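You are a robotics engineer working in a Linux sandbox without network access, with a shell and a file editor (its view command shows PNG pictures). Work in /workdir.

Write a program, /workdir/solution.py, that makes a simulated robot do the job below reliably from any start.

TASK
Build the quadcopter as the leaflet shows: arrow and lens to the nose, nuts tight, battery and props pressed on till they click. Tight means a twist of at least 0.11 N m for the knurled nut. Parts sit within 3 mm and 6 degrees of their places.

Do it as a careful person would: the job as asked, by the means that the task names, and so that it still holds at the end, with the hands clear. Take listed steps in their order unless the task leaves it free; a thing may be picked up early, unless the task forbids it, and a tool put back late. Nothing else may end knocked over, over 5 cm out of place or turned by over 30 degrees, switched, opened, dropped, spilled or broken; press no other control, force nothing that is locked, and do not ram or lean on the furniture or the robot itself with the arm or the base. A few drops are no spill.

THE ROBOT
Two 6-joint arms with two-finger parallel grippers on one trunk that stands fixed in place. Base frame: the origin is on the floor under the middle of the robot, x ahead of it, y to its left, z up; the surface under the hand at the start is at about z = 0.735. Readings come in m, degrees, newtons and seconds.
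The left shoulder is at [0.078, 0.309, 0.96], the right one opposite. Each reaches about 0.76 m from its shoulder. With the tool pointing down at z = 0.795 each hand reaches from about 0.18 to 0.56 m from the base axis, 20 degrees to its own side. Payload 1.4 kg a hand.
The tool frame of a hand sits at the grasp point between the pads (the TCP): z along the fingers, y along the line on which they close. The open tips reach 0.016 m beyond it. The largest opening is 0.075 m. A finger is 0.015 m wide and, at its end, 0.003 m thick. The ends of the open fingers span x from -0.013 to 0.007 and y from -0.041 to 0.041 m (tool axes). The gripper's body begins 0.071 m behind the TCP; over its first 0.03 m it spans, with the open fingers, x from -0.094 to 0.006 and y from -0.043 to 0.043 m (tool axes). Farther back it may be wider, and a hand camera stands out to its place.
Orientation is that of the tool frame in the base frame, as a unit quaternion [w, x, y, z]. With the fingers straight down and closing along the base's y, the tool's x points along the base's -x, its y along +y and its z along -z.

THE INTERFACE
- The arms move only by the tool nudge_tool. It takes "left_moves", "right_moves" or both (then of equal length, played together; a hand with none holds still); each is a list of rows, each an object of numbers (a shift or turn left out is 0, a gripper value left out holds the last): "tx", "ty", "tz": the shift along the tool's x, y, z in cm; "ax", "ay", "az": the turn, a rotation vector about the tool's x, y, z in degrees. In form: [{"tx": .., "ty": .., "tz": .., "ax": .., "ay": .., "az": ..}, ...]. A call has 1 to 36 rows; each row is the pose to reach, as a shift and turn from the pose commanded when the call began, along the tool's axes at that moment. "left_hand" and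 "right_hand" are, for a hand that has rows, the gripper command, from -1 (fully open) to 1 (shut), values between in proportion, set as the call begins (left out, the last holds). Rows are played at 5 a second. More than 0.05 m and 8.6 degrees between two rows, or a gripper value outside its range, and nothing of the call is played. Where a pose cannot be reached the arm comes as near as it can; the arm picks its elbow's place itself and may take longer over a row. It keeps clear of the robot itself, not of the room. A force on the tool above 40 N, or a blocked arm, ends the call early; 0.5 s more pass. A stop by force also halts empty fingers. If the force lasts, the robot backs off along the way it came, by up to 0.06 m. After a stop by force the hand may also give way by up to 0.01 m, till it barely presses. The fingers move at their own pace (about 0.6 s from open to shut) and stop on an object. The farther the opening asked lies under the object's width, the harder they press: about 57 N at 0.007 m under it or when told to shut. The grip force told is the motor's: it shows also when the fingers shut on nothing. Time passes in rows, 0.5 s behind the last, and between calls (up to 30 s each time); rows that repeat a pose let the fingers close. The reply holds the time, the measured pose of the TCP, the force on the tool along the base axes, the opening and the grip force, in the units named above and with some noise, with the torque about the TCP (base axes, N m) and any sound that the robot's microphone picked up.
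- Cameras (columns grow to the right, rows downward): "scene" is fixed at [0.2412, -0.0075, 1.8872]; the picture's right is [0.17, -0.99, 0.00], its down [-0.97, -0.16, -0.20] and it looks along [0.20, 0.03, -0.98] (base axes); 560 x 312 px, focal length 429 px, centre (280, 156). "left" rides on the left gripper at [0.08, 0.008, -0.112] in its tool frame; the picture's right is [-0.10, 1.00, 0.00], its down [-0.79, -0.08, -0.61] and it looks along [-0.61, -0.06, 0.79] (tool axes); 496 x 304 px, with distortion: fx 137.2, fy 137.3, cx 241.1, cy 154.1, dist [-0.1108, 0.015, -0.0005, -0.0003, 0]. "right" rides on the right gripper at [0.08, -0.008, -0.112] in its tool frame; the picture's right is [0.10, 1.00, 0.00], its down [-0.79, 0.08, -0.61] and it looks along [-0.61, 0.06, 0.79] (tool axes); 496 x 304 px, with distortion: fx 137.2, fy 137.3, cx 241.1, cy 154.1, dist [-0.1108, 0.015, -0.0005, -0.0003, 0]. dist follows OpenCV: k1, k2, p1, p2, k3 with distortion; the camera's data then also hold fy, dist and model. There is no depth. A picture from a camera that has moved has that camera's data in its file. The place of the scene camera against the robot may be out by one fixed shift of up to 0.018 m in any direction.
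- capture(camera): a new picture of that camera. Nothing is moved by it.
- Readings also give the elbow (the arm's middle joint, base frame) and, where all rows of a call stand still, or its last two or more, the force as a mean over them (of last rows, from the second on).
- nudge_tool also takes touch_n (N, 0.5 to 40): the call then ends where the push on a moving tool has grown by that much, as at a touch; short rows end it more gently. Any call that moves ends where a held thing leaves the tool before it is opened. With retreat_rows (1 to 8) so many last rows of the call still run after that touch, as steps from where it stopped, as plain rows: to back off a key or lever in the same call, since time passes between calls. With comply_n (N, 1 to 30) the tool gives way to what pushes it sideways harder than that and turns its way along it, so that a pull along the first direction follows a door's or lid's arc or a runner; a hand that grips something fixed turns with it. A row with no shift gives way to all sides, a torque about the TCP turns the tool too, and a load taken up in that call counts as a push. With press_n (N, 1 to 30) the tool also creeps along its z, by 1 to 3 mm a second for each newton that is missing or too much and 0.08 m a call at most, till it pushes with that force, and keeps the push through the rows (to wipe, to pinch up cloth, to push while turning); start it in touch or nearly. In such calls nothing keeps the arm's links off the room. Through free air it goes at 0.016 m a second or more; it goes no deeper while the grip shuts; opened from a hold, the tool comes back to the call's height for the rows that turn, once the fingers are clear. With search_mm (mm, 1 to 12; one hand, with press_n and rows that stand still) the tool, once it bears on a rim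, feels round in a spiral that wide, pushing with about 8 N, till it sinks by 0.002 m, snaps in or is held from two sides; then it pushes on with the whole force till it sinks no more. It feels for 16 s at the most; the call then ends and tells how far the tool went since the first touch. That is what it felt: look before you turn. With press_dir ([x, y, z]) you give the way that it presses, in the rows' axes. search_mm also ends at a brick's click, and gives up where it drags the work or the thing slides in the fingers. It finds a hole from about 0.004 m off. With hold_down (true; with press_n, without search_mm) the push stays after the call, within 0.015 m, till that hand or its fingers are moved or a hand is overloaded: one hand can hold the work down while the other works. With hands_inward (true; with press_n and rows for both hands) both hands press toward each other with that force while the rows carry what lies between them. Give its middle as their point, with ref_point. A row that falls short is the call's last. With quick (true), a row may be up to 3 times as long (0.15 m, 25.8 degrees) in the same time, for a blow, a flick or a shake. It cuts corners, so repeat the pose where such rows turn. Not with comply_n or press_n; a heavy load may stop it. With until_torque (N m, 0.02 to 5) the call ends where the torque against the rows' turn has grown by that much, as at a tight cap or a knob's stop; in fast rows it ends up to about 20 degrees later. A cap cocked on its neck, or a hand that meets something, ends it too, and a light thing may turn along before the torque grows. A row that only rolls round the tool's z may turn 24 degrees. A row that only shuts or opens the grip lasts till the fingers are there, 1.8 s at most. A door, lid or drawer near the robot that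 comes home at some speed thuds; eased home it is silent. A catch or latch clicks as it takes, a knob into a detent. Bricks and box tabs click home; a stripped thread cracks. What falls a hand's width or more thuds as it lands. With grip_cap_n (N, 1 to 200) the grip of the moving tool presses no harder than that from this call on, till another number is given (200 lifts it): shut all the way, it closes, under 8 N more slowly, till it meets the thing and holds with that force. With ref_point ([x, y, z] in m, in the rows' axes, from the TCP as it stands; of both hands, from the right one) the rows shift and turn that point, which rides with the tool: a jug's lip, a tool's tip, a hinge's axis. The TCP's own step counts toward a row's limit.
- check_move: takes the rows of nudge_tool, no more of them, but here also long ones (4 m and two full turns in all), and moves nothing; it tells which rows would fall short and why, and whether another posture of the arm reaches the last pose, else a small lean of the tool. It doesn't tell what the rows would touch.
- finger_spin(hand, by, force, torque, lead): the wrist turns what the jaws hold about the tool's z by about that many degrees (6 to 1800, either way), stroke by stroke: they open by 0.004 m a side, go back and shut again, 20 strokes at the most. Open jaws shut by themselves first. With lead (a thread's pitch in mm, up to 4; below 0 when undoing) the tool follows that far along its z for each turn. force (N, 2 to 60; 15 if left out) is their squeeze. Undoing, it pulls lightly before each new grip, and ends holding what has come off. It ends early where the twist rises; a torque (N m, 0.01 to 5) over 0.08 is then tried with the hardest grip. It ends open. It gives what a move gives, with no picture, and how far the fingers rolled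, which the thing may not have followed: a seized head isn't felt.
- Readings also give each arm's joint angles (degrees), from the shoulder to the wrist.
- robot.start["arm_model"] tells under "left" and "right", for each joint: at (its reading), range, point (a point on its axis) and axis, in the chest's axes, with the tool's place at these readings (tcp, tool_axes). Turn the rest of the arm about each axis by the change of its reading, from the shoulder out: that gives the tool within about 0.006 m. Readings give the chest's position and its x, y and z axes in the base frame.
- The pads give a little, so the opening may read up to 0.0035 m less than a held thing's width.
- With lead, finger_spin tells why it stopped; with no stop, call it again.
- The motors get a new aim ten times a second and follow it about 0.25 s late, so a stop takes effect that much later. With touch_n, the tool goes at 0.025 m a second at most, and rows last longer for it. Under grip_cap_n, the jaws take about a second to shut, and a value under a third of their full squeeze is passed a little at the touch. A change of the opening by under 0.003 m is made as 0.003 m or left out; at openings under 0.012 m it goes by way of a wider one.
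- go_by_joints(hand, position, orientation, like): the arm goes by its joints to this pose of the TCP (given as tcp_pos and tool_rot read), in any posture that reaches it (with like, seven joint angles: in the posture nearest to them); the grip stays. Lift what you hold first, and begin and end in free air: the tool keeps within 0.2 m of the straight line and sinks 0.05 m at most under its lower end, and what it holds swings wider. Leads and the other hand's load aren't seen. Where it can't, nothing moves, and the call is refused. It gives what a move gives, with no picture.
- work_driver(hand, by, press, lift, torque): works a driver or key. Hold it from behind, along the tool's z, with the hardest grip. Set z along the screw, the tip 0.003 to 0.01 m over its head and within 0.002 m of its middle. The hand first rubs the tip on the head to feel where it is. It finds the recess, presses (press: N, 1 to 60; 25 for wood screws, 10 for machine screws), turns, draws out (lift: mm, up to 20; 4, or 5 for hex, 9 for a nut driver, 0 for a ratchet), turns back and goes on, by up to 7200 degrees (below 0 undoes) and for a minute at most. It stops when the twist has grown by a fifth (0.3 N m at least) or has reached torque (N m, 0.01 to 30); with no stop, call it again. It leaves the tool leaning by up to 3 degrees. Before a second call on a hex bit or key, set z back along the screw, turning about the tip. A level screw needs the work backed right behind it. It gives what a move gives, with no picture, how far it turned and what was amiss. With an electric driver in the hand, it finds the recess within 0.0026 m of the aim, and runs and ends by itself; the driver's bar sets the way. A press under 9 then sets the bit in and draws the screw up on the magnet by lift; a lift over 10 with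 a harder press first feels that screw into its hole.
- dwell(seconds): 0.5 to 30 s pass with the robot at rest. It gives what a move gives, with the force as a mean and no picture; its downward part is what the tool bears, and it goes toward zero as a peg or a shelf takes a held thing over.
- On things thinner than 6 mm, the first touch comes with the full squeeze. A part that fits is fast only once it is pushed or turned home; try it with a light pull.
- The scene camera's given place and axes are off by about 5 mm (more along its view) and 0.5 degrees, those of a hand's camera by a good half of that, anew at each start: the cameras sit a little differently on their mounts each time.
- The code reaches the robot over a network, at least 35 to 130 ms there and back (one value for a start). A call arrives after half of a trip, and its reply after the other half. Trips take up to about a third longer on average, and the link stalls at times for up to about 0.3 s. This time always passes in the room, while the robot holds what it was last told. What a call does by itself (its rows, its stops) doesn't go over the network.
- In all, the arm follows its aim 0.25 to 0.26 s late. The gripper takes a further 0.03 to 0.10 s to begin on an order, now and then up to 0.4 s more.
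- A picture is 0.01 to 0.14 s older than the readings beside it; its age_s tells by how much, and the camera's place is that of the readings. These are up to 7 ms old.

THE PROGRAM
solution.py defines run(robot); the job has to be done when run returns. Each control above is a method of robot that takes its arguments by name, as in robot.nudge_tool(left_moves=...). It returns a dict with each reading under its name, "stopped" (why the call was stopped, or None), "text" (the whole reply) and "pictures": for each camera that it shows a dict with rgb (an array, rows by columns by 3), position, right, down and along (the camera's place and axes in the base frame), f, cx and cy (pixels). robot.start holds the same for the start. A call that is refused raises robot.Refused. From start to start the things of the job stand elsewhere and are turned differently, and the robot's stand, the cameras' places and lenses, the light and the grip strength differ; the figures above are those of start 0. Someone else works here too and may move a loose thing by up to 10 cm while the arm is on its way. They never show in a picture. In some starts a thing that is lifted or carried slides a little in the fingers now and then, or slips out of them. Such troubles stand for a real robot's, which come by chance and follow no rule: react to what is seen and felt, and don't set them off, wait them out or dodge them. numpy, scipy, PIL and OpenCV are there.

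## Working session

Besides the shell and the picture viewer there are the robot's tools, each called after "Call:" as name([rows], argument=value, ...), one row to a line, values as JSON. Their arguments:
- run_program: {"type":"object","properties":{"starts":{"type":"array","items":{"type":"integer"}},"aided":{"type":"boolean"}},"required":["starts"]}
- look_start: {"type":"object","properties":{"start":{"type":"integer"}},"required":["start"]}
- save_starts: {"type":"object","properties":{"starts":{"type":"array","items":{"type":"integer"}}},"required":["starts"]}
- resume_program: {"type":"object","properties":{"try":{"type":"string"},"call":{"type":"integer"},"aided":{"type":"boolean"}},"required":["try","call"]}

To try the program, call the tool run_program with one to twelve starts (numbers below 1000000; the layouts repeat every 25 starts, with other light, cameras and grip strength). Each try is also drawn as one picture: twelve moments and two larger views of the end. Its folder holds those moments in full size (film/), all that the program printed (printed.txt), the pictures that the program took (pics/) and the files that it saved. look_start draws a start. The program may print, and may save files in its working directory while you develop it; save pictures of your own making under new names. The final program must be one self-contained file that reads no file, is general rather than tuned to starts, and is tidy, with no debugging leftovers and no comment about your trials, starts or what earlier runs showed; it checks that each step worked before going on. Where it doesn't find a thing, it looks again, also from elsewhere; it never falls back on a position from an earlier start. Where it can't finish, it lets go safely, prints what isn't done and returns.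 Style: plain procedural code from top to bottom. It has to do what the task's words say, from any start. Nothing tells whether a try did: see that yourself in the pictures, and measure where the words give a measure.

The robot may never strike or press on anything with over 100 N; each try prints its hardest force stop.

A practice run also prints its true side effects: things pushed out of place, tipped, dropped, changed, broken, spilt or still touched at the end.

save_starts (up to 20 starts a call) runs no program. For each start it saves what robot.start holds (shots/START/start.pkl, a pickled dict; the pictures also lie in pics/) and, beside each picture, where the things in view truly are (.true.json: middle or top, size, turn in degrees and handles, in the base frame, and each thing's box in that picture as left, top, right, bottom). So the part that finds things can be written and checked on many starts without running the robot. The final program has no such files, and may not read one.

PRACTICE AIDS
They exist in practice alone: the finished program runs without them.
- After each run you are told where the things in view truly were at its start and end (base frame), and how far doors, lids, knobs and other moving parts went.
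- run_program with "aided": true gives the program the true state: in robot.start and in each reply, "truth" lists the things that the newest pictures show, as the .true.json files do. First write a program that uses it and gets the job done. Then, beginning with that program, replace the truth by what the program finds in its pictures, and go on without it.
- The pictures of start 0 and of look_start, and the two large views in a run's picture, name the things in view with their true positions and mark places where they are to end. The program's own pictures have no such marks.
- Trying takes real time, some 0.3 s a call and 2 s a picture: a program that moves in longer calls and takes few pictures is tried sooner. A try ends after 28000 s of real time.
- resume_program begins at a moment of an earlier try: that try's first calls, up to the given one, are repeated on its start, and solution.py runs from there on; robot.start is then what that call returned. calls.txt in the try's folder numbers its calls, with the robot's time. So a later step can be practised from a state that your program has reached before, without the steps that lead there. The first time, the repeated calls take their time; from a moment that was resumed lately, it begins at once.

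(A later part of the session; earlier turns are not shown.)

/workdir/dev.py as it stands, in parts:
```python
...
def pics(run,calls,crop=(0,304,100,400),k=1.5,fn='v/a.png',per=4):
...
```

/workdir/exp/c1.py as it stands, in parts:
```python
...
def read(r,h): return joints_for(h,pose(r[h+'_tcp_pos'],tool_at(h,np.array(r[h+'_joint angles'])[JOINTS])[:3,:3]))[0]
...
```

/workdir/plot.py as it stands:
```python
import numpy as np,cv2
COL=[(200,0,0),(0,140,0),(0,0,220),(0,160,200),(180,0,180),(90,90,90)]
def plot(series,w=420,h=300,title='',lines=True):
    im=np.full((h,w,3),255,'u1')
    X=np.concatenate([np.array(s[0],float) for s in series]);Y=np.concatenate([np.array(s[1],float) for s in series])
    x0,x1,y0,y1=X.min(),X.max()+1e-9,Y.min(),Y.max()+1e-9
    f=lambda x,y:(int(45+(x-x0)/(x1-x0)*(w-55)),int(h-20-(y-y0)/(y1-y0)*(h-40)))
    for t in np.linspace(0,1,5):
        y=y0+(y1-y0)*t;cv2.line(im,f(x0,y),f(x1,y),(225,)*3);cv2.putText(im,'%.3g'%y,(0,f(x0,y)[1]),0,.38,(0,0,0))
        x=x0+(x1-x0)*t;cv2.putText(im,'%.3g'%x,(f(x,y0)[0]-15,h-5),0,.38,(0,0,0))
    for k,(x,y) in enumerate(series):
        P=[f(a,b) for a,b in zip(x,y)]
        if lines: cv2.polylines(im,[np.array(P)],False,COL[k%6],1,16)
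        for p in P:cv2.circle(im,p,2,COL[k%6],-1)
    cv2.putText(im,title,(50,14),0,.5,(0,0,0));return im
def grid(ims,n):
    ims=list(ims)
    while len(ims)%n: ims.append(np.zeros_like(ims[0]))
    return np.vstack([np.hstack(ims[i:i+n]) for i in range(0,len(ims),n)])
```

```bash
cd /workdir && timeout 550 python3 ov.py 027_start147 0.09 595 612 618 630 642 651 659 2>&1 | tail -2; sed -n 1,110p src/g_see.py
```

```text
[589]
# ---------------------------------------------------------------- fitting the shapes to the pictures

def scene_now(hand=None):
    """The shapes and poses of all that is known, by name; a hand's fingers and its load if one is given."""
    scene = {name: (SHAPES[name], WORLD['board']) for name in ('board', 'table')}
    scene.update({name: (SHAPES[thing['kind']], place_of(name)) for name, thing in THINGS.items()
                  if thing['known'] and thing['hand'] in (None, hand)})
    if hand:
        scene['fingers'] = make_shape(finger_solids(ARMS[hand]['opening'])), tool_pose(hand)
    return scene


def camera_pose(hand):
    return tool_pose(hand) @ ARMS[hand]['mount']


def coarse_pixels(view, step=6):
    rows, columns = view['image'].shape[:2]
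    return np.mgrid[step // 2:columns:step, step // 2:rows:step].reshape(2, -1).T


def balance(view, scene):
    """Scales the picture's colours so that the lit board is white."""
    pixels = coarse_pixels(view)
    colour = cast(list(scene.values()), view['T'][:3, 3], rays_through(view, pixels))[3]
    seen = view['image'][pixels[:, 1], pixels[:, 0]][colour == COLOUR_ID['mat']]
    seen = seen[np.ptp(seen, axis=1) < 0.25 * seen.mean(1)]
    if len(seen) > 30:
        level = seen.mean(1)
        low, high = np.percentile(level, [50, 90])
        view['image'] /= np.median(seen[(level >= low) & (level <= high)], axis=0)


def nearest_edges(offsets, merits, shift, scale):
    """For each outline sample moved by the shift: the way to its likeliest edge and that edge's weight."""
    miss = offsets - shift[..., None]
    weight = merits / (1 + (miss / scale) ** 2) ** 2
    best = weight.argmax(-1)[..., None]
    return np.take_along_axis(miss, best, -1)[..., 0], np.take_along_axis(weight, best, -1)[..., 0]


def best_start(B, offsets, merits, reach):
    """Tries several starting guesses z, for which the samples move by B z, and gives the best outcome."""
    some = slice(None, None, 1 + len(B) // 250)
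    B, offsets, merits = B[some], offsets[some], merits[some]
    ways = np.linalg.svd(B, full_matrices=False)[2][:6]
    B = B @ ways.T
    z = np.random.default_rng(0).normal(size=(32, len(ways))) * np.linspace(0, 1.6, 32)[:, None]
    for scale in np.geomspace(max(reach / 4, 1), 0.8, 7):
        miss, weight = nearest_edges(offsets, merits, z @ B.T, scale)
        weight = weight / scale ** 2
        H = (B.T * weight[:, None]) @ B + np.eye(len(ways))
        z = z + np.linalg.solve(H, ((weight * miss) @ B - z)[..., None])[..., 0]
    worth = nearest_edges(offsets, merits, z @ B.T, 1.2)[1].sum(1) - 0.7 * (z * z).sum(1)
    return z[worth.argmax()] @ ways


def fit_outlines(view, scene, names, S, swell):
    """Finds the twists of the named shapes (and the change in how far bright areas swell) that suit the picture.

    S is their spread beforehand. Gives the twists, the information on them, and for each shape the
    number of outline samples in view and the share of them that found an edge.
    """
    values, vectors = np.linalg.eigh(S)
    L = vectors * np.sqrt(np.maximum(values, 0))
    z, unsure, wanted = np.zeros(len(S)), np.eye(len(S)), [list(scene).index(name) for name in names]
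    for attempt in range(4):
        y, moved = L @ z, list(scene.values())
        for i, k in enumerate(wanted):
            moved[k] = moved[k][0], nudged(moved[k][1], y[6 * i:6 * i + 6])
        samples = outline_samples(view, moved, wanted)
        if samples is None:
            return None
        G, J = pixel_slopes(view, samples['world'], samples['normal']), np.zeros((len(samples['world']), len(S)))
        for i, k in enumerate(wanted):
            own = samples['thing'] == k
            J[own, 6 * i:6 * i + 6] = np.c_[G[own], np.cross(samples['world'][own] - moved[k][1][:3, 3], G[own])]
        J[:, -1] = np.clip((PALETTE[samples['inside']] - PALETTE[samples['outside']]).mean(1) / 0.4, -1, 1)
        B = J @ L
        reach = int(np.clip(2.5 + 3 * np.percentile(np.sqrt(((B @ unsure) * B).sum(1)), 80), 2, 16 if not attempt else 6))
        offsets, merits = find_edges(view, samples, reach)
        offsets, weighted = offsets - J[:, -1:] * (swell + y[-1]), merits * samples['weight'][:, None]
        step = best_start(B, offsets, weighted, reach) if not attempt and reach > 2 else np.zeros(len(S))
        for scale in (1.5, 1.0, 0.7, 0.7):
            miss, weight = nearest_edges(offsets, weighted, B @ step, scale)
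            unsure = np.linalg.inv((B.T * weight) @ B / 0.6 ** 2 + np.eye(len(S)))
            step += unsure @ (B.T @ (weight * miss) / 0.6 ** 2 - z - step)
        z += step
        if attempt and np.percentile(abs(B @ step), 90) < 0.5:
            break
    found = (np.minimum(merits / 0.3, 1) * (abs(offsets - (B @ step)[:, None]) < 1)).max(1) * samples['weight']
    counts = np.array([samples['weight'][samples['thing'] == k].sum() for k in wanted])
    shares = np.array([found[samples['thing'] == k].sum() for k in wanted]) / (counts + 1e-9)
    return L @ z, (J.T * weight) @ J / 0.6 ** 2, counts, shares, z @ z


def take_in(hand, view, names, least_share=0.0):
    """Corrects the belief by the outlines of the named things, unless too few of them are found.

    Gives the number of outline samples in view, the share of them that was found, and how unlikely the correction is.
    """
    scene, arm = scene_now(hand), ARMS[hand]
    view['T'] = camera_pose(hand)
    rows = []
    for name in names:
        origin = scene[name][1][:3, 3]
        own = thing_slopes(name) if name in THINGS else tool_slopes(hand, origin) if name == 'fingers' else 0
        rows.append(own - camera_slopes(hand, origin))
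    A, P = np.concatenate(rows + [np.eye(UNKNOWNS)[[arm['slot'] + SWELL]]]), WORLD['spread']
    slack = [spreads(.3, .08) if name == 'board' else spreads(.4, .3) if name == 'fingers' else spreads(.12, .25)
```

View /workdir/v/a.png

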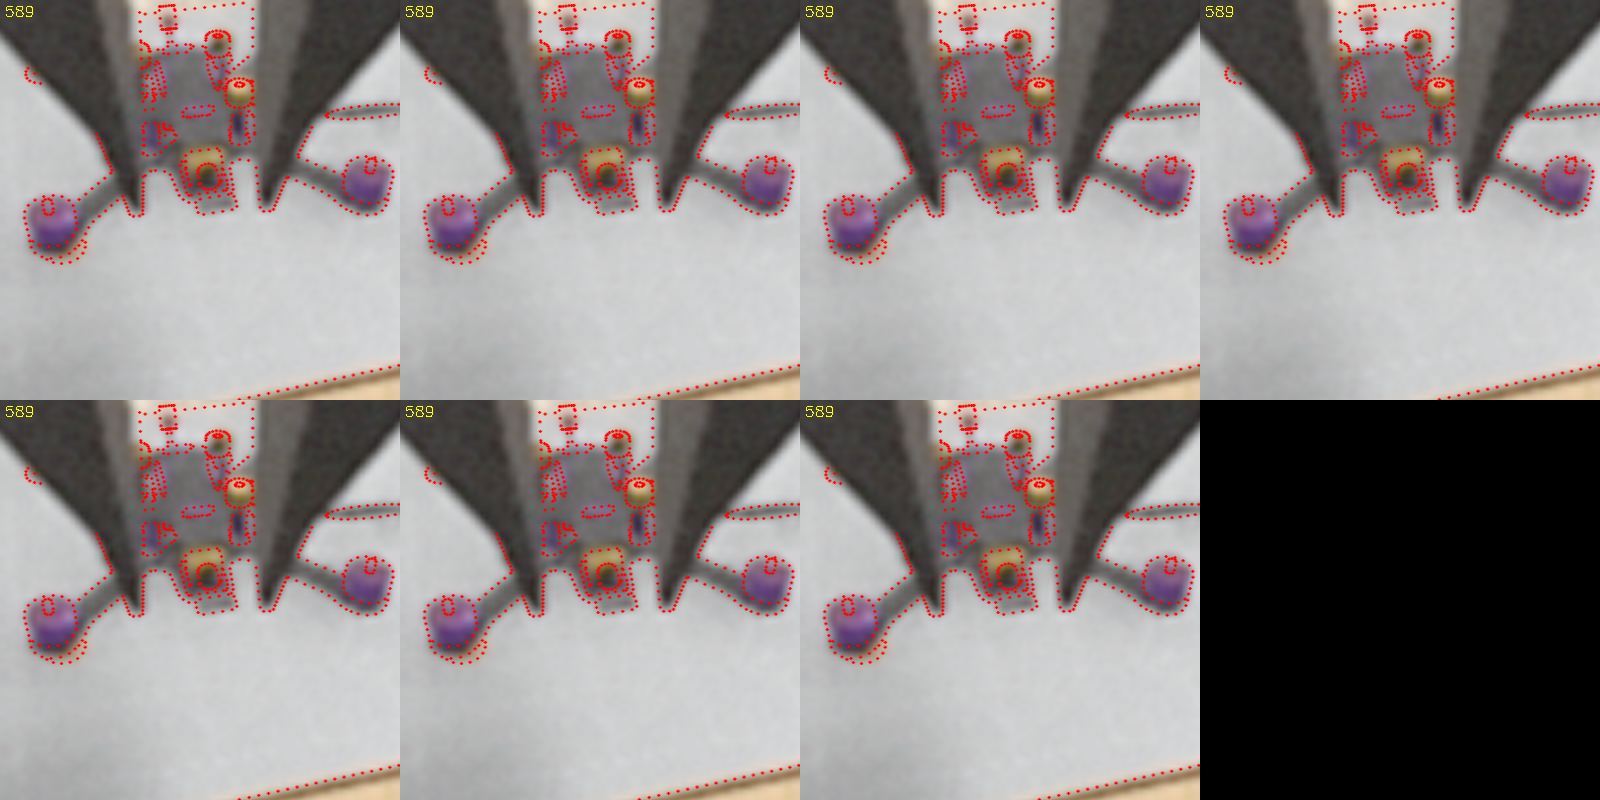

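```bash
cd /workdir && cat > /tmp/q.py <<'E'
exec(open('/workdir/dev.py').read())
pics('027_start147',[388,595,612,618,632,642,659,661],crop=(40,200,165,325),k=2.5,per=4)
E
python3 /tmp/q.py
```

```text
(no output)
```

View /workdir/v/a.png

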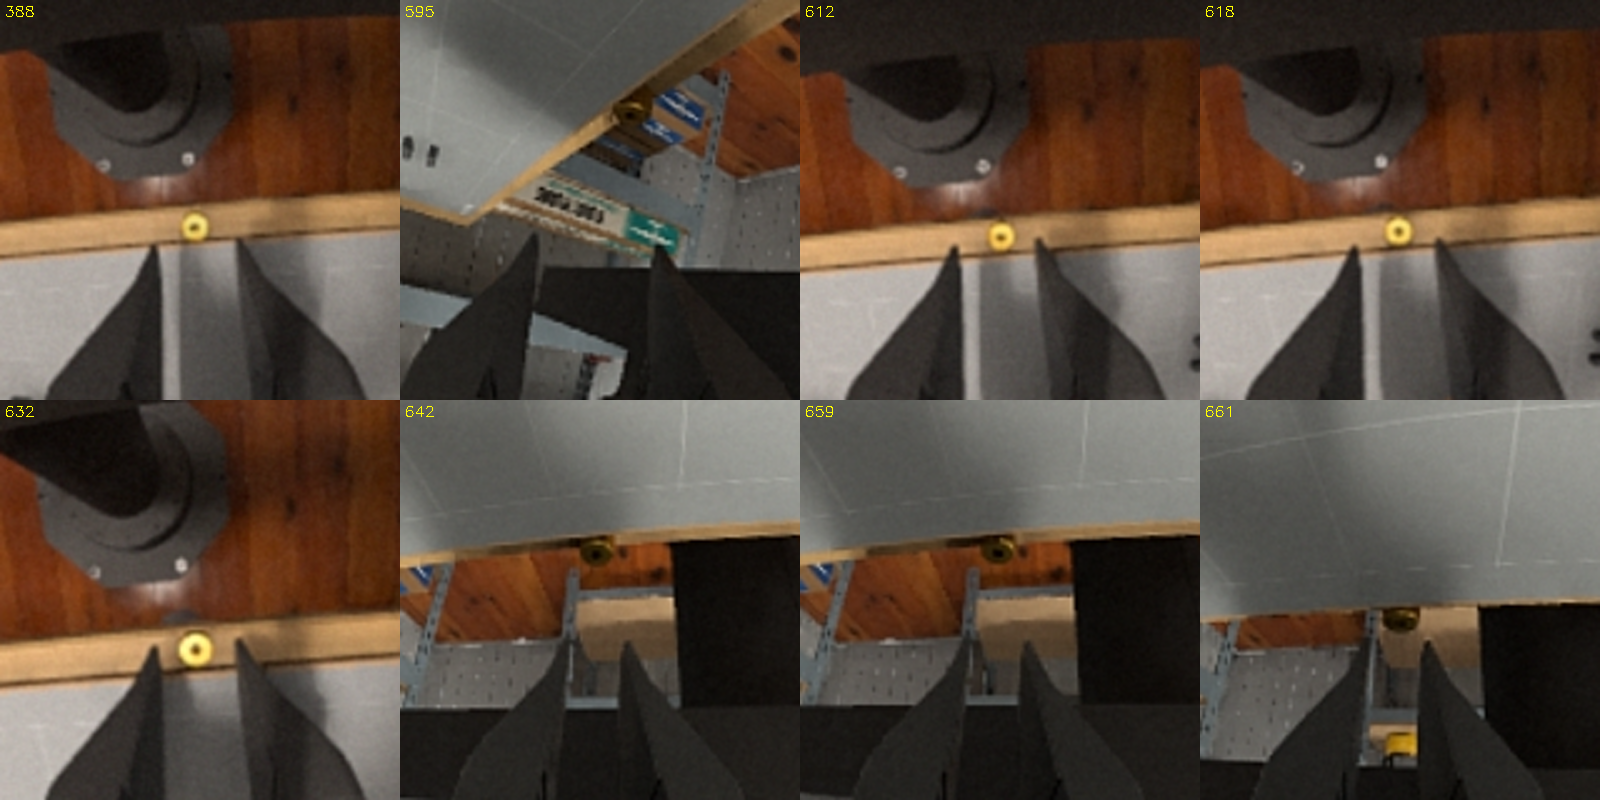

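```bash
cd /workdir && cat src/n_fix.py && cat src/l_plan.py
```

```text
def press(name, forces):
    """Pushes a held part straight down and eases off again, harder each time, till it clicks.

    The shoulder cannot keep up the harder pushes, so their peak is brief.
    """
    hand, clicks = THINGS[name]['hand'], WORLD['clicks']
    arm = ARMS[hand]
    for force in forces:
        between = (readings_for(hand, goal_of(name) @ inverse(THINGS[name]['T'])) + arm['q']) / 2 + SLACK
        lead = pushing(slopes_at(hand, carry(tool_pose(hand), PAD[None])[0]))
        steady = min(force, 9.5 / lead[1])
        pushes = np.r_[np.linspace(0, steady, 5)[1:], force, force, np.linspace(steady, 0, 4)]
        play(hand, between + np.outer(pushes, lead), quick=True)
        miss = twist_between(goal_of(name), place_of(name))
        dbg('  pressed', force, steady, miss * TW, felt_force(hand), arm['opening'] / MM)
        if WORLD['clicks'] > clicks or np.hypot(*miss[:2]) > 0.008 or miss[2] > 0.006 or not is_held(name):
            break
    play(hand, [arm['q'] + SLACK] * 2)


# ---------------------------------------------------------------- screwing a nut down

NUT_WIDTH, NUT_GAP, NUT_TRAVEL = 0.0165, 0.024, 2000
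WRIST_DELAY = np.array([0, 0, 0, .44, .44, .44])


def arc_poses(name, arc, angles):
    """Tool poses on an arc round a nut's stud."""
    return pose(goal_of(name)[:3, 3], turn(2, angles)) @ arc['grasp']


def arc_angle(arc):
    return heading((tool_pose(arc['hand']) @ inverse(arc['grasp']))[:3, 0])


def arc_miss(name, arc):
    """How far the tool is off its arc: toward the stud, sideways and upward."""
    return (inverse(pose(goal_of(name)[:3, 3], turn(2, arc_angle(arc)))) @ tool_pose(arc['hand']) - arc['grasp'])[:3, 3]


def best_arc(name):
    """A hand, its grasp on a nut, and the angles between which it best swings round the stud clockwise."""
    maps, angles, options = terrain([name]), np.arange(180, -181, -5.0), []
    for tilt in range(0, 61, 5):
        R = turn(1, -tilt) @ DOWN
        grasp = pose(-R @ PAD, R)
        grasp = shifted(grasp, (0.0035 - carry(grasp, TIP_CORNERS)[:, 2].min()) * UP)
        tools = arc_poses(name, {'grasp': grasp}, angles)
        free = headroom(maps, tools, NUT_WIDTH, 1) > -0.001
        for hand in SIDE:
            q = readings_for(hand, tools)
            for elbow, cost in ((58, 0), (48, 3), (38, 8)):
                good = np.r_[False, free & (spare(q) > 5) & (q[:, 2] > elbow), False]
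                for first, end in np.nonzero(np.diff(good))[0].reshape(-1, 2):
                    if end - first > 5:
                        options.append((450 / (end - first - 1) + 0.5 * tilt + cost,
                                        {'hand': hand, 'grasp': grasp, 'start': angles[first], 'end': angles[end - 1]}))
    return min(options, key=lambda option: option[0], default=(0, None))[1]


def swing(name, arc, to, opening, sweep=0.016, **options):
    """Sets the jaws and swings along the arc to an angle, bearing down a little if they grip; gives the degrees turned.

    The wrist answers later than the shoulder, so it is told earlier, and moves the fingertips by at most the sweep a row.
    """
    hand, before, grips = arc['hand'], arc_angle(arc), opening < NUT_WIDTH
    angles = np.linspace(before, to, 2 + int(abs(to - before) / 4))
    q = np.array([readings_for(hand, T) for T in shifted(arc_poses(name, arc, angles), (not grips) * MM * UP)])
    sweeps = [np.linalg.norm(joint_slopes(hand, a)[:3, 3:] @ (b - a)[3:]) for a, b in zip(q, q[1:])]
    along = np.r_[0, np.cumsum(np.maximum(sweeps, abs(np.diff(angles)) * MM))]
    rows = np.arange(3 + int(along[-1] / sweep))
    speeds = np.r_[0, np.minimum(rows + 1, rows[::-1] + 1).clip(0, 3), 0]
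    path = np.array([np.interp(np.cumsum(speeds) / speeds.sum(), along / along[-1], joint) for joint in q.T]).T
    commands = np.array(commands_along(hand, path)[0])
    commands[1:-1] += WRIST_DELAY * np.gradient(path, axis=0)[1:-1]
    for i, newtons in enumerate(grips * 0.6 * speeds):
        point = carry(tool_at(hand, path[i]), PAD[None])[0]
        commands[i] += newtons * pushing(joint_slopes(hand, path[i], point))
    commands[0] = ARMS[hand]['command']
    play(hand, commands, quick=True, **{hand + '_hand': grip_value(opening)}, **options)
    return before - arc_angle(arc)


def reach_round(name, arc):
    """Puts open jaws round a nut on its stud, at the start of an arc; tells whether they are there."""
    hand, shift = arc['hand'], np.zeros(3)
    for _ in range(4):
        if not travel(hand, above(hand, arc_poses(name, arc, arc['start']), 0.03), **{hand + '_hand': grip_value(NUT_GAP)}):
            continue
        look(hand)
        aim = arc_poses(name, arc, arc['start'])
        descend(hand, shifted(aim, shift), 0.029, 0.001)
        miss = aim[:3, 3] - tool_pose(hand)[:3, 3]
        dbg('round', hand, arc['start'] - arc['end'], 180 - lean(aim), -miss / MM, WORLD['views'][-1]['fits']['board'], ARMS[hand]['q'])
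        if abs(miss[2]) < 0.004 and np.hypot(*miss[:2]) < 0.005:
            return True
        shift = shift + 0.6 * miss.clip(-0.004, 0.004) * [1, 1, 0]
        follow(hand, rising(hand, ARMS[hand]['q'], 0.03 + miss[2], 8))
    return False


def resists(name, arc):
    """Whether a gripped nut holds the wrist back when it is turned on a little."""
    hand = arc['hand']
    swing(name, arc, arc_angle(arc) - 8, 0, 0.004)
    lag = np.linalg.norm((abs(ARMS[hand]['command'] - ARMS[hand]['q']) - ARMS[hand]['friction'])[4:].clip(0))
    dbg('  resists?', lag, ARMS[hand]['command'] - ARMS[hand]['q'], WORLD['reading'][hand + '_ft_torque'], felt_force(hand))
    play(hand, [(ARMS[hand]['command'] + ARMS[hand]['q'] + SLACK) / 2] + [ARMS[hand]['q'] + SLACK] * 2)
    return lag > 1.1


def turn_nut(name, arc):
    """Spins a nut down with a light grip and the last turn with a hard one; stops when it is tight or not met."""
    thing, hand, stops = THINGS[name], arc['hand'], 0
    for _ in range(90):
        if thing['turned'] < NUT_TRAVEL - 300:
            turned = swing(name, arc, arc['end'], NUT_WIDTH - 0.003)
        else:
            turned = swing(name, arc, arc['end'], 0, 0.011, until_torque=0.15)
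        stopped = 'torque' in WORLD['stopped']
        report(name, arc, turned)
        if WORLD['reading'][hand + '_grip_force'] < 4 or ARMS[hand]['opening'] < 0.011:
            return False
        thing['turned'] += turned
        if stopped or arc_angle(arc) > arc['end'] + 10:
            stops = stops + 1 if turned < 30 else 1
            if resists(name, arc) and stops > 1 or stopped and stops > 3:
                return True
            set_jaws(hand, NUT_GAP)
        else:
            stops = 0
        if thing['turned'] > NUT_TRAVEL + 1500:
            return False
        near_start = arc_angle(arc) > arc['start'] - 25
        swing(name, arc, (arc['start'] + arc['end']) / 2 if near_start else arc['start'], NUT_GAP)
        miss = arc_miss(name, arc)
        dbg('  back', miss / MM)
        if not -0.003 < miss[2] < 0.005 or np.hypot(*miss[:2]) > 0.006:
            return False
    return False


def screw_down(name):
    """Screws down a nut that has been set on its stud; tells whether it is tight. One that is not there counts as lost."""
    thing, arc, tight, missed = THINGS[name], best_arc(name), False, 0
    thing['turned'] = 0
    for _ in range(6 if arc else 0):
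        hand, before = arc['hand'], thing['turned']
        if reach_round(name, arc):
            tight = turn_nut(name, arc)
            missed += thing['turned'] == before
            set_jaws(hand, NUT_GAP)
            follow(hand, rising(hand, ARMS[hand]['q'], 0.035, 8))
        jostle(0.7, 1.5)
        put(name, goal_of(name, np.clip(4.5 - thing['turned'] / 450, 0, 4.5)), spreads((1, 1, 1.5), .3))
        view = look(hand)
        is_seated(name, view)
        thing['known'] = missed < 2 or view['fits'][name][1] > 0.4 or thing['turned'] > 360
        if tight or not thing['known'] or thing['turned'] > NUT_TRAVEL + 1500:
            break
    return tight


# ---------------------------------------------------------------- setting the motor arms square

# The frame can turn by so many degrees to either side in its jig.
JIG_PLAY = 2.3


def off_square(name):
    """The level way round the frame at a fitted prop, and how far along it the prop's place on the frame lies."""
    frame, now = THINGS['frame']['T'], goal_of(name)[:3, 3]
    way = unit(np.cross(UP, now - frame[:3, 3]))
    return way, ((frame @ THINGS[name]['seat'])[:3, 3] - now) @ way


def shove(hand, step, force):
    """Moves gripping jaws by a level step with that much force to spare, bearing down a little, and eases off."""
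    arm, tool = ARMS[hand], tool_pose(hand)
    command = commands_along(hand, [readings_for(hand, shifted(tool, step))])[0][0]
    command = command + pushing(slopes_at(hand, carry(tool, PAD[None])[0]), force * unit(step) - 1.5 * UP)
    play(hand, list(np.linspace(arm['command'], command, 4)[1:]) + [command])
    play(hand, [(arm['command'] + arm['q'] + SLACK) / 2] + [arm['q'] + SLACK] * 2)


def swing_motor_arm(name, hand, miss):
    """Shoves a gripped, fitted prop that misses its place on the frame toward it, harder each time that nothing gives.

    The frame turns along till it meets its jig; only then does the motor arm swing.
    """
    jostle(0.3, 0.5)
    look(hand)
    force, side, start = 0.5, np.sign(miss), tool_pose(hand)[:3, 3]
    for _ in range(20):
        (way, seen), before = off_square(name), tool_pose(hand)[:3, 3]
        due = abs(miss) - side * (before - start) @ way
        left = max(side * seen, due)
        dbg('  square', name, seen / MM, left / MM, 'frame', heading(THINGS['frame']['T'][:3, 0]), 'force', force, before / MM)
        if left < 0.0007 or side * seen < -0.001 or due < -0.012 or force > 8 or ARMS[hand]['opening'] < 0.01:
            break
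        free = side * heading(THINGS['frame']['T'][:3, 0]) < JIG_PLAY - 0.6
        shove(hand, side * way * np.clip(left, 0.001, 0.003), force)
        jostle(0.2, 0.8 if free else 0.2)
        loosen_motor_arm(name, 0.4 if free else 0.9)
        look(hand)
        force += 0.7 * (side * (tool_pose(hand)[:3, 3] - before) @ way < 0.0006)


def square_up(name, leeway):
    """Motor arms have play on their studs: measures the one under a fitted prop, and swings it if it is off by more.

    Tells whether it had to be swung.
    """
    thing, (hand, grasp) = THINGS[name], THINGS[name]['hold']
    for attempt in range(3):
        jostle(0.4, 0.8)
        loosen_motor_arm(name, 1)
        look_round(thing['T'][:3, 3] / 2, hand)
        maps, miss = terrain([name]), off_square(name)[1]
        opening = thing['width'] + widest_gap(maps, thing['T'] @ grasp, thing['width'])
        room = headroom(maps, thing['T'] @ grasp, opening, 1, 4)
        dbg('SQUARE', name, miss / MM, 'frame', heading(THINGS['frame']['T'][:3, 0]), 'room', room / MM)
        if abs(miss) < leeway or attempt == 2 or room < -0.004:
            break
        if travel(hand, above(hand, thing['T'] @ grasp, 0.03), **{hand + '_hand': grip_value(opening)}):
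            look(hand)
            if reach_down(hand, thing['T'] @ grasp, 0.027) and grip(hand, thing['width']):
                swing_motor_arm(name, hand, miss)
            open_and_rise(hand, opening, 0.04)
    thing['fast'] = abs(miss) < 0.003
    return attempt > 0


# ---------------------------------------------------------------- planning how to take a part and where to put it

def spun(p, degrees):
    return pose(R=turn(2, degrees)) @ pose(np.array(p) * MM)


def placed(p, degrees=0):
    return pose(np.array(p) * MM, turn(2, degrees))


def circuit_holds(width):
    return [(spun((x, 0, 3.6), a), width, (30, -3, 4), abs(x) / 100 + (abs(x) > 12))
            for x in (-15, -12, -6, 0, 6, 12, 15) for a in (0, 90)]


# Ways to hold each kind: the middle between the pads (they close along its y), the width there, how far from that
# middle the fingertips may go sideways, down and up (mm), and a cost.
PROP_HOLDS = ([(placed((0, 0, 8.5), a), 14.4, (6.6, -7, 10), abs(a) / 200) for a in range(-45, 46, 15)]
              + [(placed((0, 0, 11), a), 14.4, (6.6, low, 8), cost) for a in range(60, 121, 15)
                 for low, cost in ((-3.4, .4), (-2, 1.5))]
              + [(placed((0, 0, 4), a), 14.4, (6.6, -3, 2.5), 1.5) for a in (-30, 0, 30)]
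              + [(pose((0, 0, 10 * MM), turn(0, 90)), 20, (30, -6.6, 6.6), 1)])
HOLDS = {
    'arm': [(placed((x, 0, 2.5)), 16, (30, -2, 2.5), abs(x - 25) / 100) for x in (-18, -3, 12, 25, 40, 55)]
    + [(placed((ARM_LENGTH, 0, z), a), 28, (13, low, 14), cost) for a in range(0, 180, 15)
       for z, low, cost in ((16, -8.5, 2.5), (19.5, -8, 4))],
    'clamp': [(spun((36, 0, 1.5), a), 13.4, (30, -1.5, 2), .5) for a in range(45, 360, 90)]
    + [(spun((x, 0, 1.5), a), 46, (30, -1.5, 2), 0) for x in (-8, 0, 8) for a in (0, 90)],
    'driver': circuit_holds(44),
    'camera': [(placed((0, 0, 15.5)), 20, (12, -7, 7), 0), (placed((-5.5, 0, 15.5), 90), 31, (9, -7, 7), .5)],
    'autopilot': circuit_holds(41),
    'deck': [(placed((x, 0, 27.5)), 44, (30, -9, 9), abs(x) / 100) for x in (-6, 0, 6)]
    + [(placed((0, y, 34), 90), 27.8, (9, -4.3, 9), 2) for y in (-17.9, 17.9)]
    + [(placed((x, y, 27.5), 90), 19, (7, -9, 9), 6) for x in (-29, 29) for y in (-34, 34)],
    'nut': [(placed((0, 0, z), a), 16.5, (7.6, low, 11 - z), cost) for a in range(0, 180, 15)
            for z, low, cost in ((7.5, -6, 0), (9, -3, 1), (4.5, -3.5, 1))]
    + [(pose((0, 0, 6 * MM), turn(0, 90)), 12, (7, -7, 7), 1)],
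    'battery': [(placed((x, 0, 20)), 32, (30, -8, 7), (x / 25) ** 2) for x in (-27, -18, -9, 0, 9, 18, 27)],
    'green prop': PROP_HOLDS, 'orange prop': PROP_HOLDS}
# Where each kind belongs, by what steps it may be turned there, and how high above that it is still free (mm).
SEATS = {
    'arm': ([spun((STUD * 2 ** .5, 0, 3), a) for a in (45, -45, 135, -135)], 360, STUD_TOP - 3),
    'clamp': ([placed((0, 0, 8))], 90, STUD_TOP - 8),
    'driver': ([placed((0, 0, 11))], 90, POST_TOP - 11),
    'camera': ([placed((-59, 0, 3))], 360, 6.3),
    'autopilot': ([placed((0, 0, 19))], 360, POST_TOP - 19),
    'deck': ([placed((0, 0, 11))], 360, STUD_TOP - 11),
    'nut': ([spun((STUD, STUD, 40), a) for a in (0, -90, 90, 180)], 15, STUD_TOP - 40),
    'battery': ([placed((0, 0, 40))], 180, 9),
    'green prop': ([spun((MOTOR * 2 ** .5, 0, 27.2), a) for a in (45, -135)], 15, SHAFT_TOP - 27.2),
    'orange prop': ([spun((MOTOR * 2 ** .5, 0, 27.2), a) for a in (-45, 135)], 15, SHAFT_TOP - 27.2)}
CARRIERS = {**dict.fromkeys(KIT, 'frame'), 'battery': 'deck', 'green prop': 'arm', 'orange prop': 'arm'}
CLIPPED = ('battery', 'green prop', 'orange prop')
TIP_CORNERS = np.array([[-4.5, 0, 16], [5.8, 0, 16]]) * MM
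GRASPS = {}


def site_distances():
    """For each cell of the table: how many mm it lies from where the frame and the motor arms come to be."""
    free = np.ones(MAP_SIZE, np.uint8)
    for kind, T in [('frame', np.eye(4))] + [('arm', seat) for seat in SEATS['arm'][0]]:
        free[top_heights(SHAPES[kind], T)[0]] = 0
    return cv2.distanceTransform(free, cv2.DIST_L2, 5)


FROM_SITE = site_distances()


def grasps_for(kind):
    """Tool poses in the part's frame at which the fingers meet it only with their pads; their widths and costs."""
    if kind not in GRASPS:
        found = []
        R = np.concatenate([turn(1, np.r_[-180:180:5, -62.5, 62.5]) @ turn(2, roll) @ DOWN for roll in (0, 180)])
        for middle, width, limits, cost in HOLDS[kind]:
            (sideways, low, high), ahead, p = np.array(limits) * MM, R[:, :, 2], -R @ PAD
            tips, way = carry(pose(p, R), TIP_CORNERS), np.sign(ahead[:, :1].round(2))
            p[:, 0] -= way[:, 0] * ((tips[..., 0] * way).max(1) - sideways).clip(0)
            p[:, 2] += np.where(ahead[:, 2] < 0.2, (low - tips[..., 2].min(1)).clip(0), (high - tips[..., 2].max(1)).clip(None, 0))
            G = middle @ pose(p, R)
            x, y, z = np.moveaxis(carry(inverse(G), SKIN[kind]) / MM, -1, 0)
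            back, front, thick = (np.interp(z, FINGER_LEVELS, v) for v in FINGER_SIZES)
            beside = abs(y) - width / 2
            met = (x > back - 1) & (x < front + 1) & (z < 17) & ((beside > 0.9) & (beside < 6 + thick) | (z < -58))
            found += [(T, width * MM, cost) for T in G[~met.any(1)]]
        GRASPS[kind] = [np.array(column) for column in zip(*found)]
    return GRASPS[kind]


def carrier_of(kind, seat):
    """The fitted part that bears a seat."""
    return min((name for name, thing in THINGS.items() if thing['placed'] and thing['kind'] == CARRIERS[kind]),
               key=lambda name: np.linalg.norm((THINGS[name]['seat'] - seat)[:2, 3]), default='frame')


def seat_now(kind, seat):
    """Where a seat of the leaflet is at present, since the frame has play in its jig."""
    carrier = THINGS[carrier_of(kind, seat)]
    return carrier['T'] @ inverse(carrier['seat']) @ seat


def free_seats(kind):
    """The poses in which one more part of a kind may end, and their costs: far ones first, props along their arms."""
    seats, step, _ = SEATS[kind]
    taken = [thing['seat'][:3, 3] for thing in THINGS.values() if thing['kind'] == kind and thing['placed']]
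    options = [(seat, a) for seat in seats if not any(np.allclose(seat[:3, 3], p) for p in taken)
               for a in range(0, 360, step)]
    near = np.array([seat[0, 3] < max(other[0, 3] for other, _ in options) - 0.02 for seat, _ in options])
    costs = 0.3 * abs(np.sin(np.radians([a for _, a in options]))) * ('prop' in kind) + near * (0.4 if kind == 'nut' else 15)
    return [seat @ placed((0, 0, 0), a) for seat, a in options], costs


def overhangs(name, seats):
    """Whether a part at each of the seats would hang over, or nearly, another one that is yet to be picked up."""
    loose = heights([other for other, thing in THINGS.items() if thing['placed'] or other == name]) > WORLD['bare']
    return height_at(widened(loose.astype(np.uint8), 20), carry(seats, SKIN[THINGS[name]['kind']][::5])).any(1)


def free_ground(maps):
    """Points of the board with nothing near them."""
    ground = np.mgrid[-0.19:0.15:0.02, -0.4:0.41:0.02, 0:1].reshape(3, -1).T
    return ground[height_at(maps[16], ground) == 0]


def free_spots(name, maps):
    """Level places on the board to set a part down; the poses in which it is let go, and which place each leads to."""
    kind, rng = THINGS[name]['kind'], np.random.default_rng(0)
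    edge = cv2.dilate(((heights([name]) < 0) | (FROM_SITE < 24)).astype(np.uint8), np.ones((9, 9)))
    ground, upright = free_ground(maps), lean(place_of(name)) < 40
    rests, releases, leads_to = [], [], []
    for lying in LYING[kind][:1 if upright else 3]:
        poses = pose(ground[rng.integers(len(ground), size=4000)], turn(2, rng.uniform(0, 360, 4000))) @ lying
        points = carry(poses, SKIN[kind][::7])
        poses = poses[((height_at(maps[8], points) <= 0) & (height_at(edge, points) == 0)).all(1)]
        from_robot = abs(carry(inverse(WORLD['stand']), poses[:, :3, 3]) - [0.3, 0, 0])
        poses = poses[np.argsort(from_robot[:, 0] + 0.7 * from_robot[:, 1] + rng.uniform(0, 0.25, len(poses)))]
        poses = poses[:400 if upright else 130]
        for tip in (0,) if upright else (0, -14, 14, -26, 26):
            tipped = poses @ pose(R=turn(0, tip))
            lowest = carry(tipped[:1], SKIN[kind])[..., 2].min(initial=1)
            releases += [(T, abs(tip) / 40) for T in shifted(tipped, -lowest * UP)]
            leads_to += range(len(rests), len(rests) + len(poses))
        rests += list(poses)
    return releases, leads_to, rests


def reach_costs(hand, tools, rise, care=0.3, push=0.0):
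    """For tool poses: what it costs to work there and that much higher; endless where the arm cannot.

    A stretched elbow is unsteady and a slanted hand is weak, which counts as the work needs care or a push.
    """
    costs, slant = np.full(tools.shape[:-2], np.inf), 180 - lean(tools)
    camera = tools @ np.r_[0.082, 0, -0.114, 1]
    some = (slant < 63.5) & ((camera[..., 2] > 0.019) | (camera[..., 0] < -0.29)) & wrist_over_table(tools)
    q = readings_for(hand, tools[some])
    room, stretch = spare(q), np.clip((85 - q[:, 2]) / 50, 0, 1)
    room[room > 3] = np.minimum(room[room > 3], spare(readings_for(hand, shifted(tools[some][room > 3], rise * UP))))
    cost = (slant[some] / 60) ** 2 * (0.6 + push) + 3 / np.maximum(room, 3) + care * stretch ** 2
    costs[some] = np.where(room > 3, cost, np.inf)
    return costs


def room_costs(maps, tools, widths, putting):
    """What it costs that the open hand comes close to other things, or would be held up some mm short by them."""
    costs = np.full(len(tools), np.inf)
    tight = 3 if putting else 1.2
    levels = [(1, 4, 3.5, 4), (1, 5, tight, 1.2), (2, 6, tight, .5), (2, 8, .6, .2), (4, 10, .6, 0)]
    for mm, gap, short, cost in [(1, 4, 9, 12), (1, 4, 6, 8)] * putting + levels:
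        costs[headroom(maps, tools, widths + (min(gap, 5) if putting else gap) * MM, mm) > -short * MM] = cost
    return costs


def skewed(tools, degrees):
    """Tool poses turned about the upright line through their pads."""
    pads = carry(tools, PAD[None])[..., 0, :]
    return pose(pads, turn(2, degrees)) @ pose(-pads) @ tools


def skew_width(width, degrees):
    """The opening that a part needs when it lies askew between the fingers."""
    a = np.radians(abs(degrees))
    return np.minimum(width / np.cos(a) + 0.03 * np.tan(a), OPEN - 0.005)


def plan(name, aside=False, skew=0):
    """The first move of the cheapest way to get a part to a seat, setting it down between if need be or if told to.

    With a skew the jaws meet the part turned by so many degrees, and may bring it round as they shut.
    """
    kind, holder = THINGS[name]['kind'], THINGS[name]['hand']
    maps, (ideals, seat_costs) = terrain([name]), free_seats(kind)
    seats = np.array([seat_now(kind, seat) for seat in ideals])
    seat_costs = seat_costs + 3 * overhangs(name, seats)
    G, widths, own_costs = grasps_for(kind)
    for failed, width in THINGS[name].get('failed', []):
        others = inverse(failed) @ G
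        alike = (np.linalg.norm(others[:, :3, 3], axis=1) < 0.012) & (others.trace(0, 1, 2) > 3.9)
        own_costs = own_costs + 1.5 * alike + 0.4 * (widths == width)
    if holder:
        G, widths = np.r_[G, [inverse(THINGS[name]['T'])]], np.r_[widths, THINGS[name]['width']]
        own_costs = np.r_[own_costs, 0]
    places, extras, leads_to = np.r_[[place_of(name)], seats], np.r_[np.inf, seat_costs], list(range(len(seats) + 1))
    rise, push = (SEATS[kind][2] + 8) * MM, 3.0 * (kind in CLIPPED)
    costs = np.array([np.r_[reach_costs(hand, places[:1, None] @ G, 0.02),
                            reach_costs(hand, seats[:, None] @ G, rise, 1.5, push)] for hand in SIDE])
    costs[:, 1:] += 4 * (abs(G[:, 1, 1]) < 0.6) * ('prop' in kind)
    for p, T in enumerate(places):
        some = np.nonzero(np.isfinite(costs[:, p]).any(0))[0]
        costs[:, p, some] += room_costs(maps, T @ G[some], widths[some], p > 0) + own_costs[some] * (1 if p else 0.3)
    if skew:
        picks = skewed(places[0] @ G, skew)
        room = room_costs(terrain(), picks, skew_width(widths, skew), False)
        costs[:, 0] = [reach_costs(hand, picks, 0.02) + room + own_costs for hand in SIDE]
    if holder:
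        costs[:, 0] = np.inf
        costs[list(SIDE).index(holder), 0, -1] = 0
    ends, checked, best = costs, len(places), None
    for steps in (1, 2, 3):
        if steps == 2:
            releases, rest_numbers, rests = free_spots(name, maps)
            if not rests:
                break
            leads_to += [len(places) + len(releases) + i for i in rest_numbers + list(range(len(rests)))]
            places = np.r_[places, [T for T, _ in releases], rests]
            extras = np.r_[extras, [cost for _, cost in releases], np.full(len(rests), np.inf)]
        useful = np.nonzero(np.isfinite(ends).any((0, 1)) | (steps == 3) & (np.arange(len(G)) % 2 == 0))[0]
        if not len(useful):
            continue
        costs, seen = np.zeros((2, len(places), len(useful)), np.float32), set()
        costs[:, :checked] = ends[..., useful]
        for some in np.array_split(np.arange(checked, len(places)), 100):
            costs[:, some] = [reach_costs(hand, places[some, None] @ G[useful], 0.02) + 0.3 * own_costs[useful]
                              for hand in SIDE]
        for _ in range(150):
            moves, worth = cheapest_moves(costs, extras, 3 * (lean(places) > 40), np.array(leads_to), checked, steps, aside)
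            visits = {(p, g) for _, g, *pair in moves for p in pair if p >= checked} - seen
            if not visits:
                break
            for p, _ in visits:
                some = np.nonzero(np.isfinite(costs[:, p]).any(0))[0]
                costs[:, p, some] += room_costs(maps, places[p] @ G[useful[some]], widths[useful[some]], False)
                seen |= {(p, g) for g in some}
        if moves and not visits and (best is None or worth < best['cost']):
            h, g, _, p = moves[0]
            best = {'cost': worth, 'hand': list(SIDE)[h], 'grasp': G[useful[g]], 'width': widths[useful[g]],
                    'to': places[p], 'seat': ideals[p - 1] if p < checked else None, 'steps': len(moves),
                    'skew': skew}
        if best and best['cost'] < steps + 1.9:
            break
    return best


def cheapest_moves(costs, extras, risks, leads_to, seat_count, steps, aside):
    """At most so many moves (hand, grasp, from, to) that lead from place 0 to a seat, and their whole cost.

    The extras are the costs of putting a part at each place, the risks those of going from there straight to a seat.
    """
    is_seat, tables = np.arange(len(extras)) < seat_count, []
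    still = np.where(is_seat, 0, np.inf)
    for step in range(steps):
        last = step == steps - 1
        onward = np.where(is_seat & (aside and last), np.inf, extras + still[leads_to]).astype(np.float32)
        seating, resting = (part.min(1, initial=np.inf) for part in np.split(costs + onward[:, None], [seat_count], 1))
        tables.append((onward, seating, resting))
        if not last:
            least = [(costs + putting[:, None]).min((0, 2)) for putting in (seating, resting)]
            still = np.where(is_seat, 0, 1 + np.minimum(least[0] + risks, least[1]))
    moves, p, worth = [], 0, None
    for onward, seating, resting in tables[::-1]:
        whole = 1 + costs[:, p] + np.minimum(seating + risks[p], resting)
        worth = worth or whole.min()
        if np.isfinite(worth) and not 0 < p < seat_count:
            h, g = np.unravel_index(whole.argmin(), whole.shape)
            moves.append((h, g, p, (costs[h, :, g] + onward + risks[p] * is_seat).argmin()))
            p = leads_to[moves[-1][3]]
    return moves, worth
```

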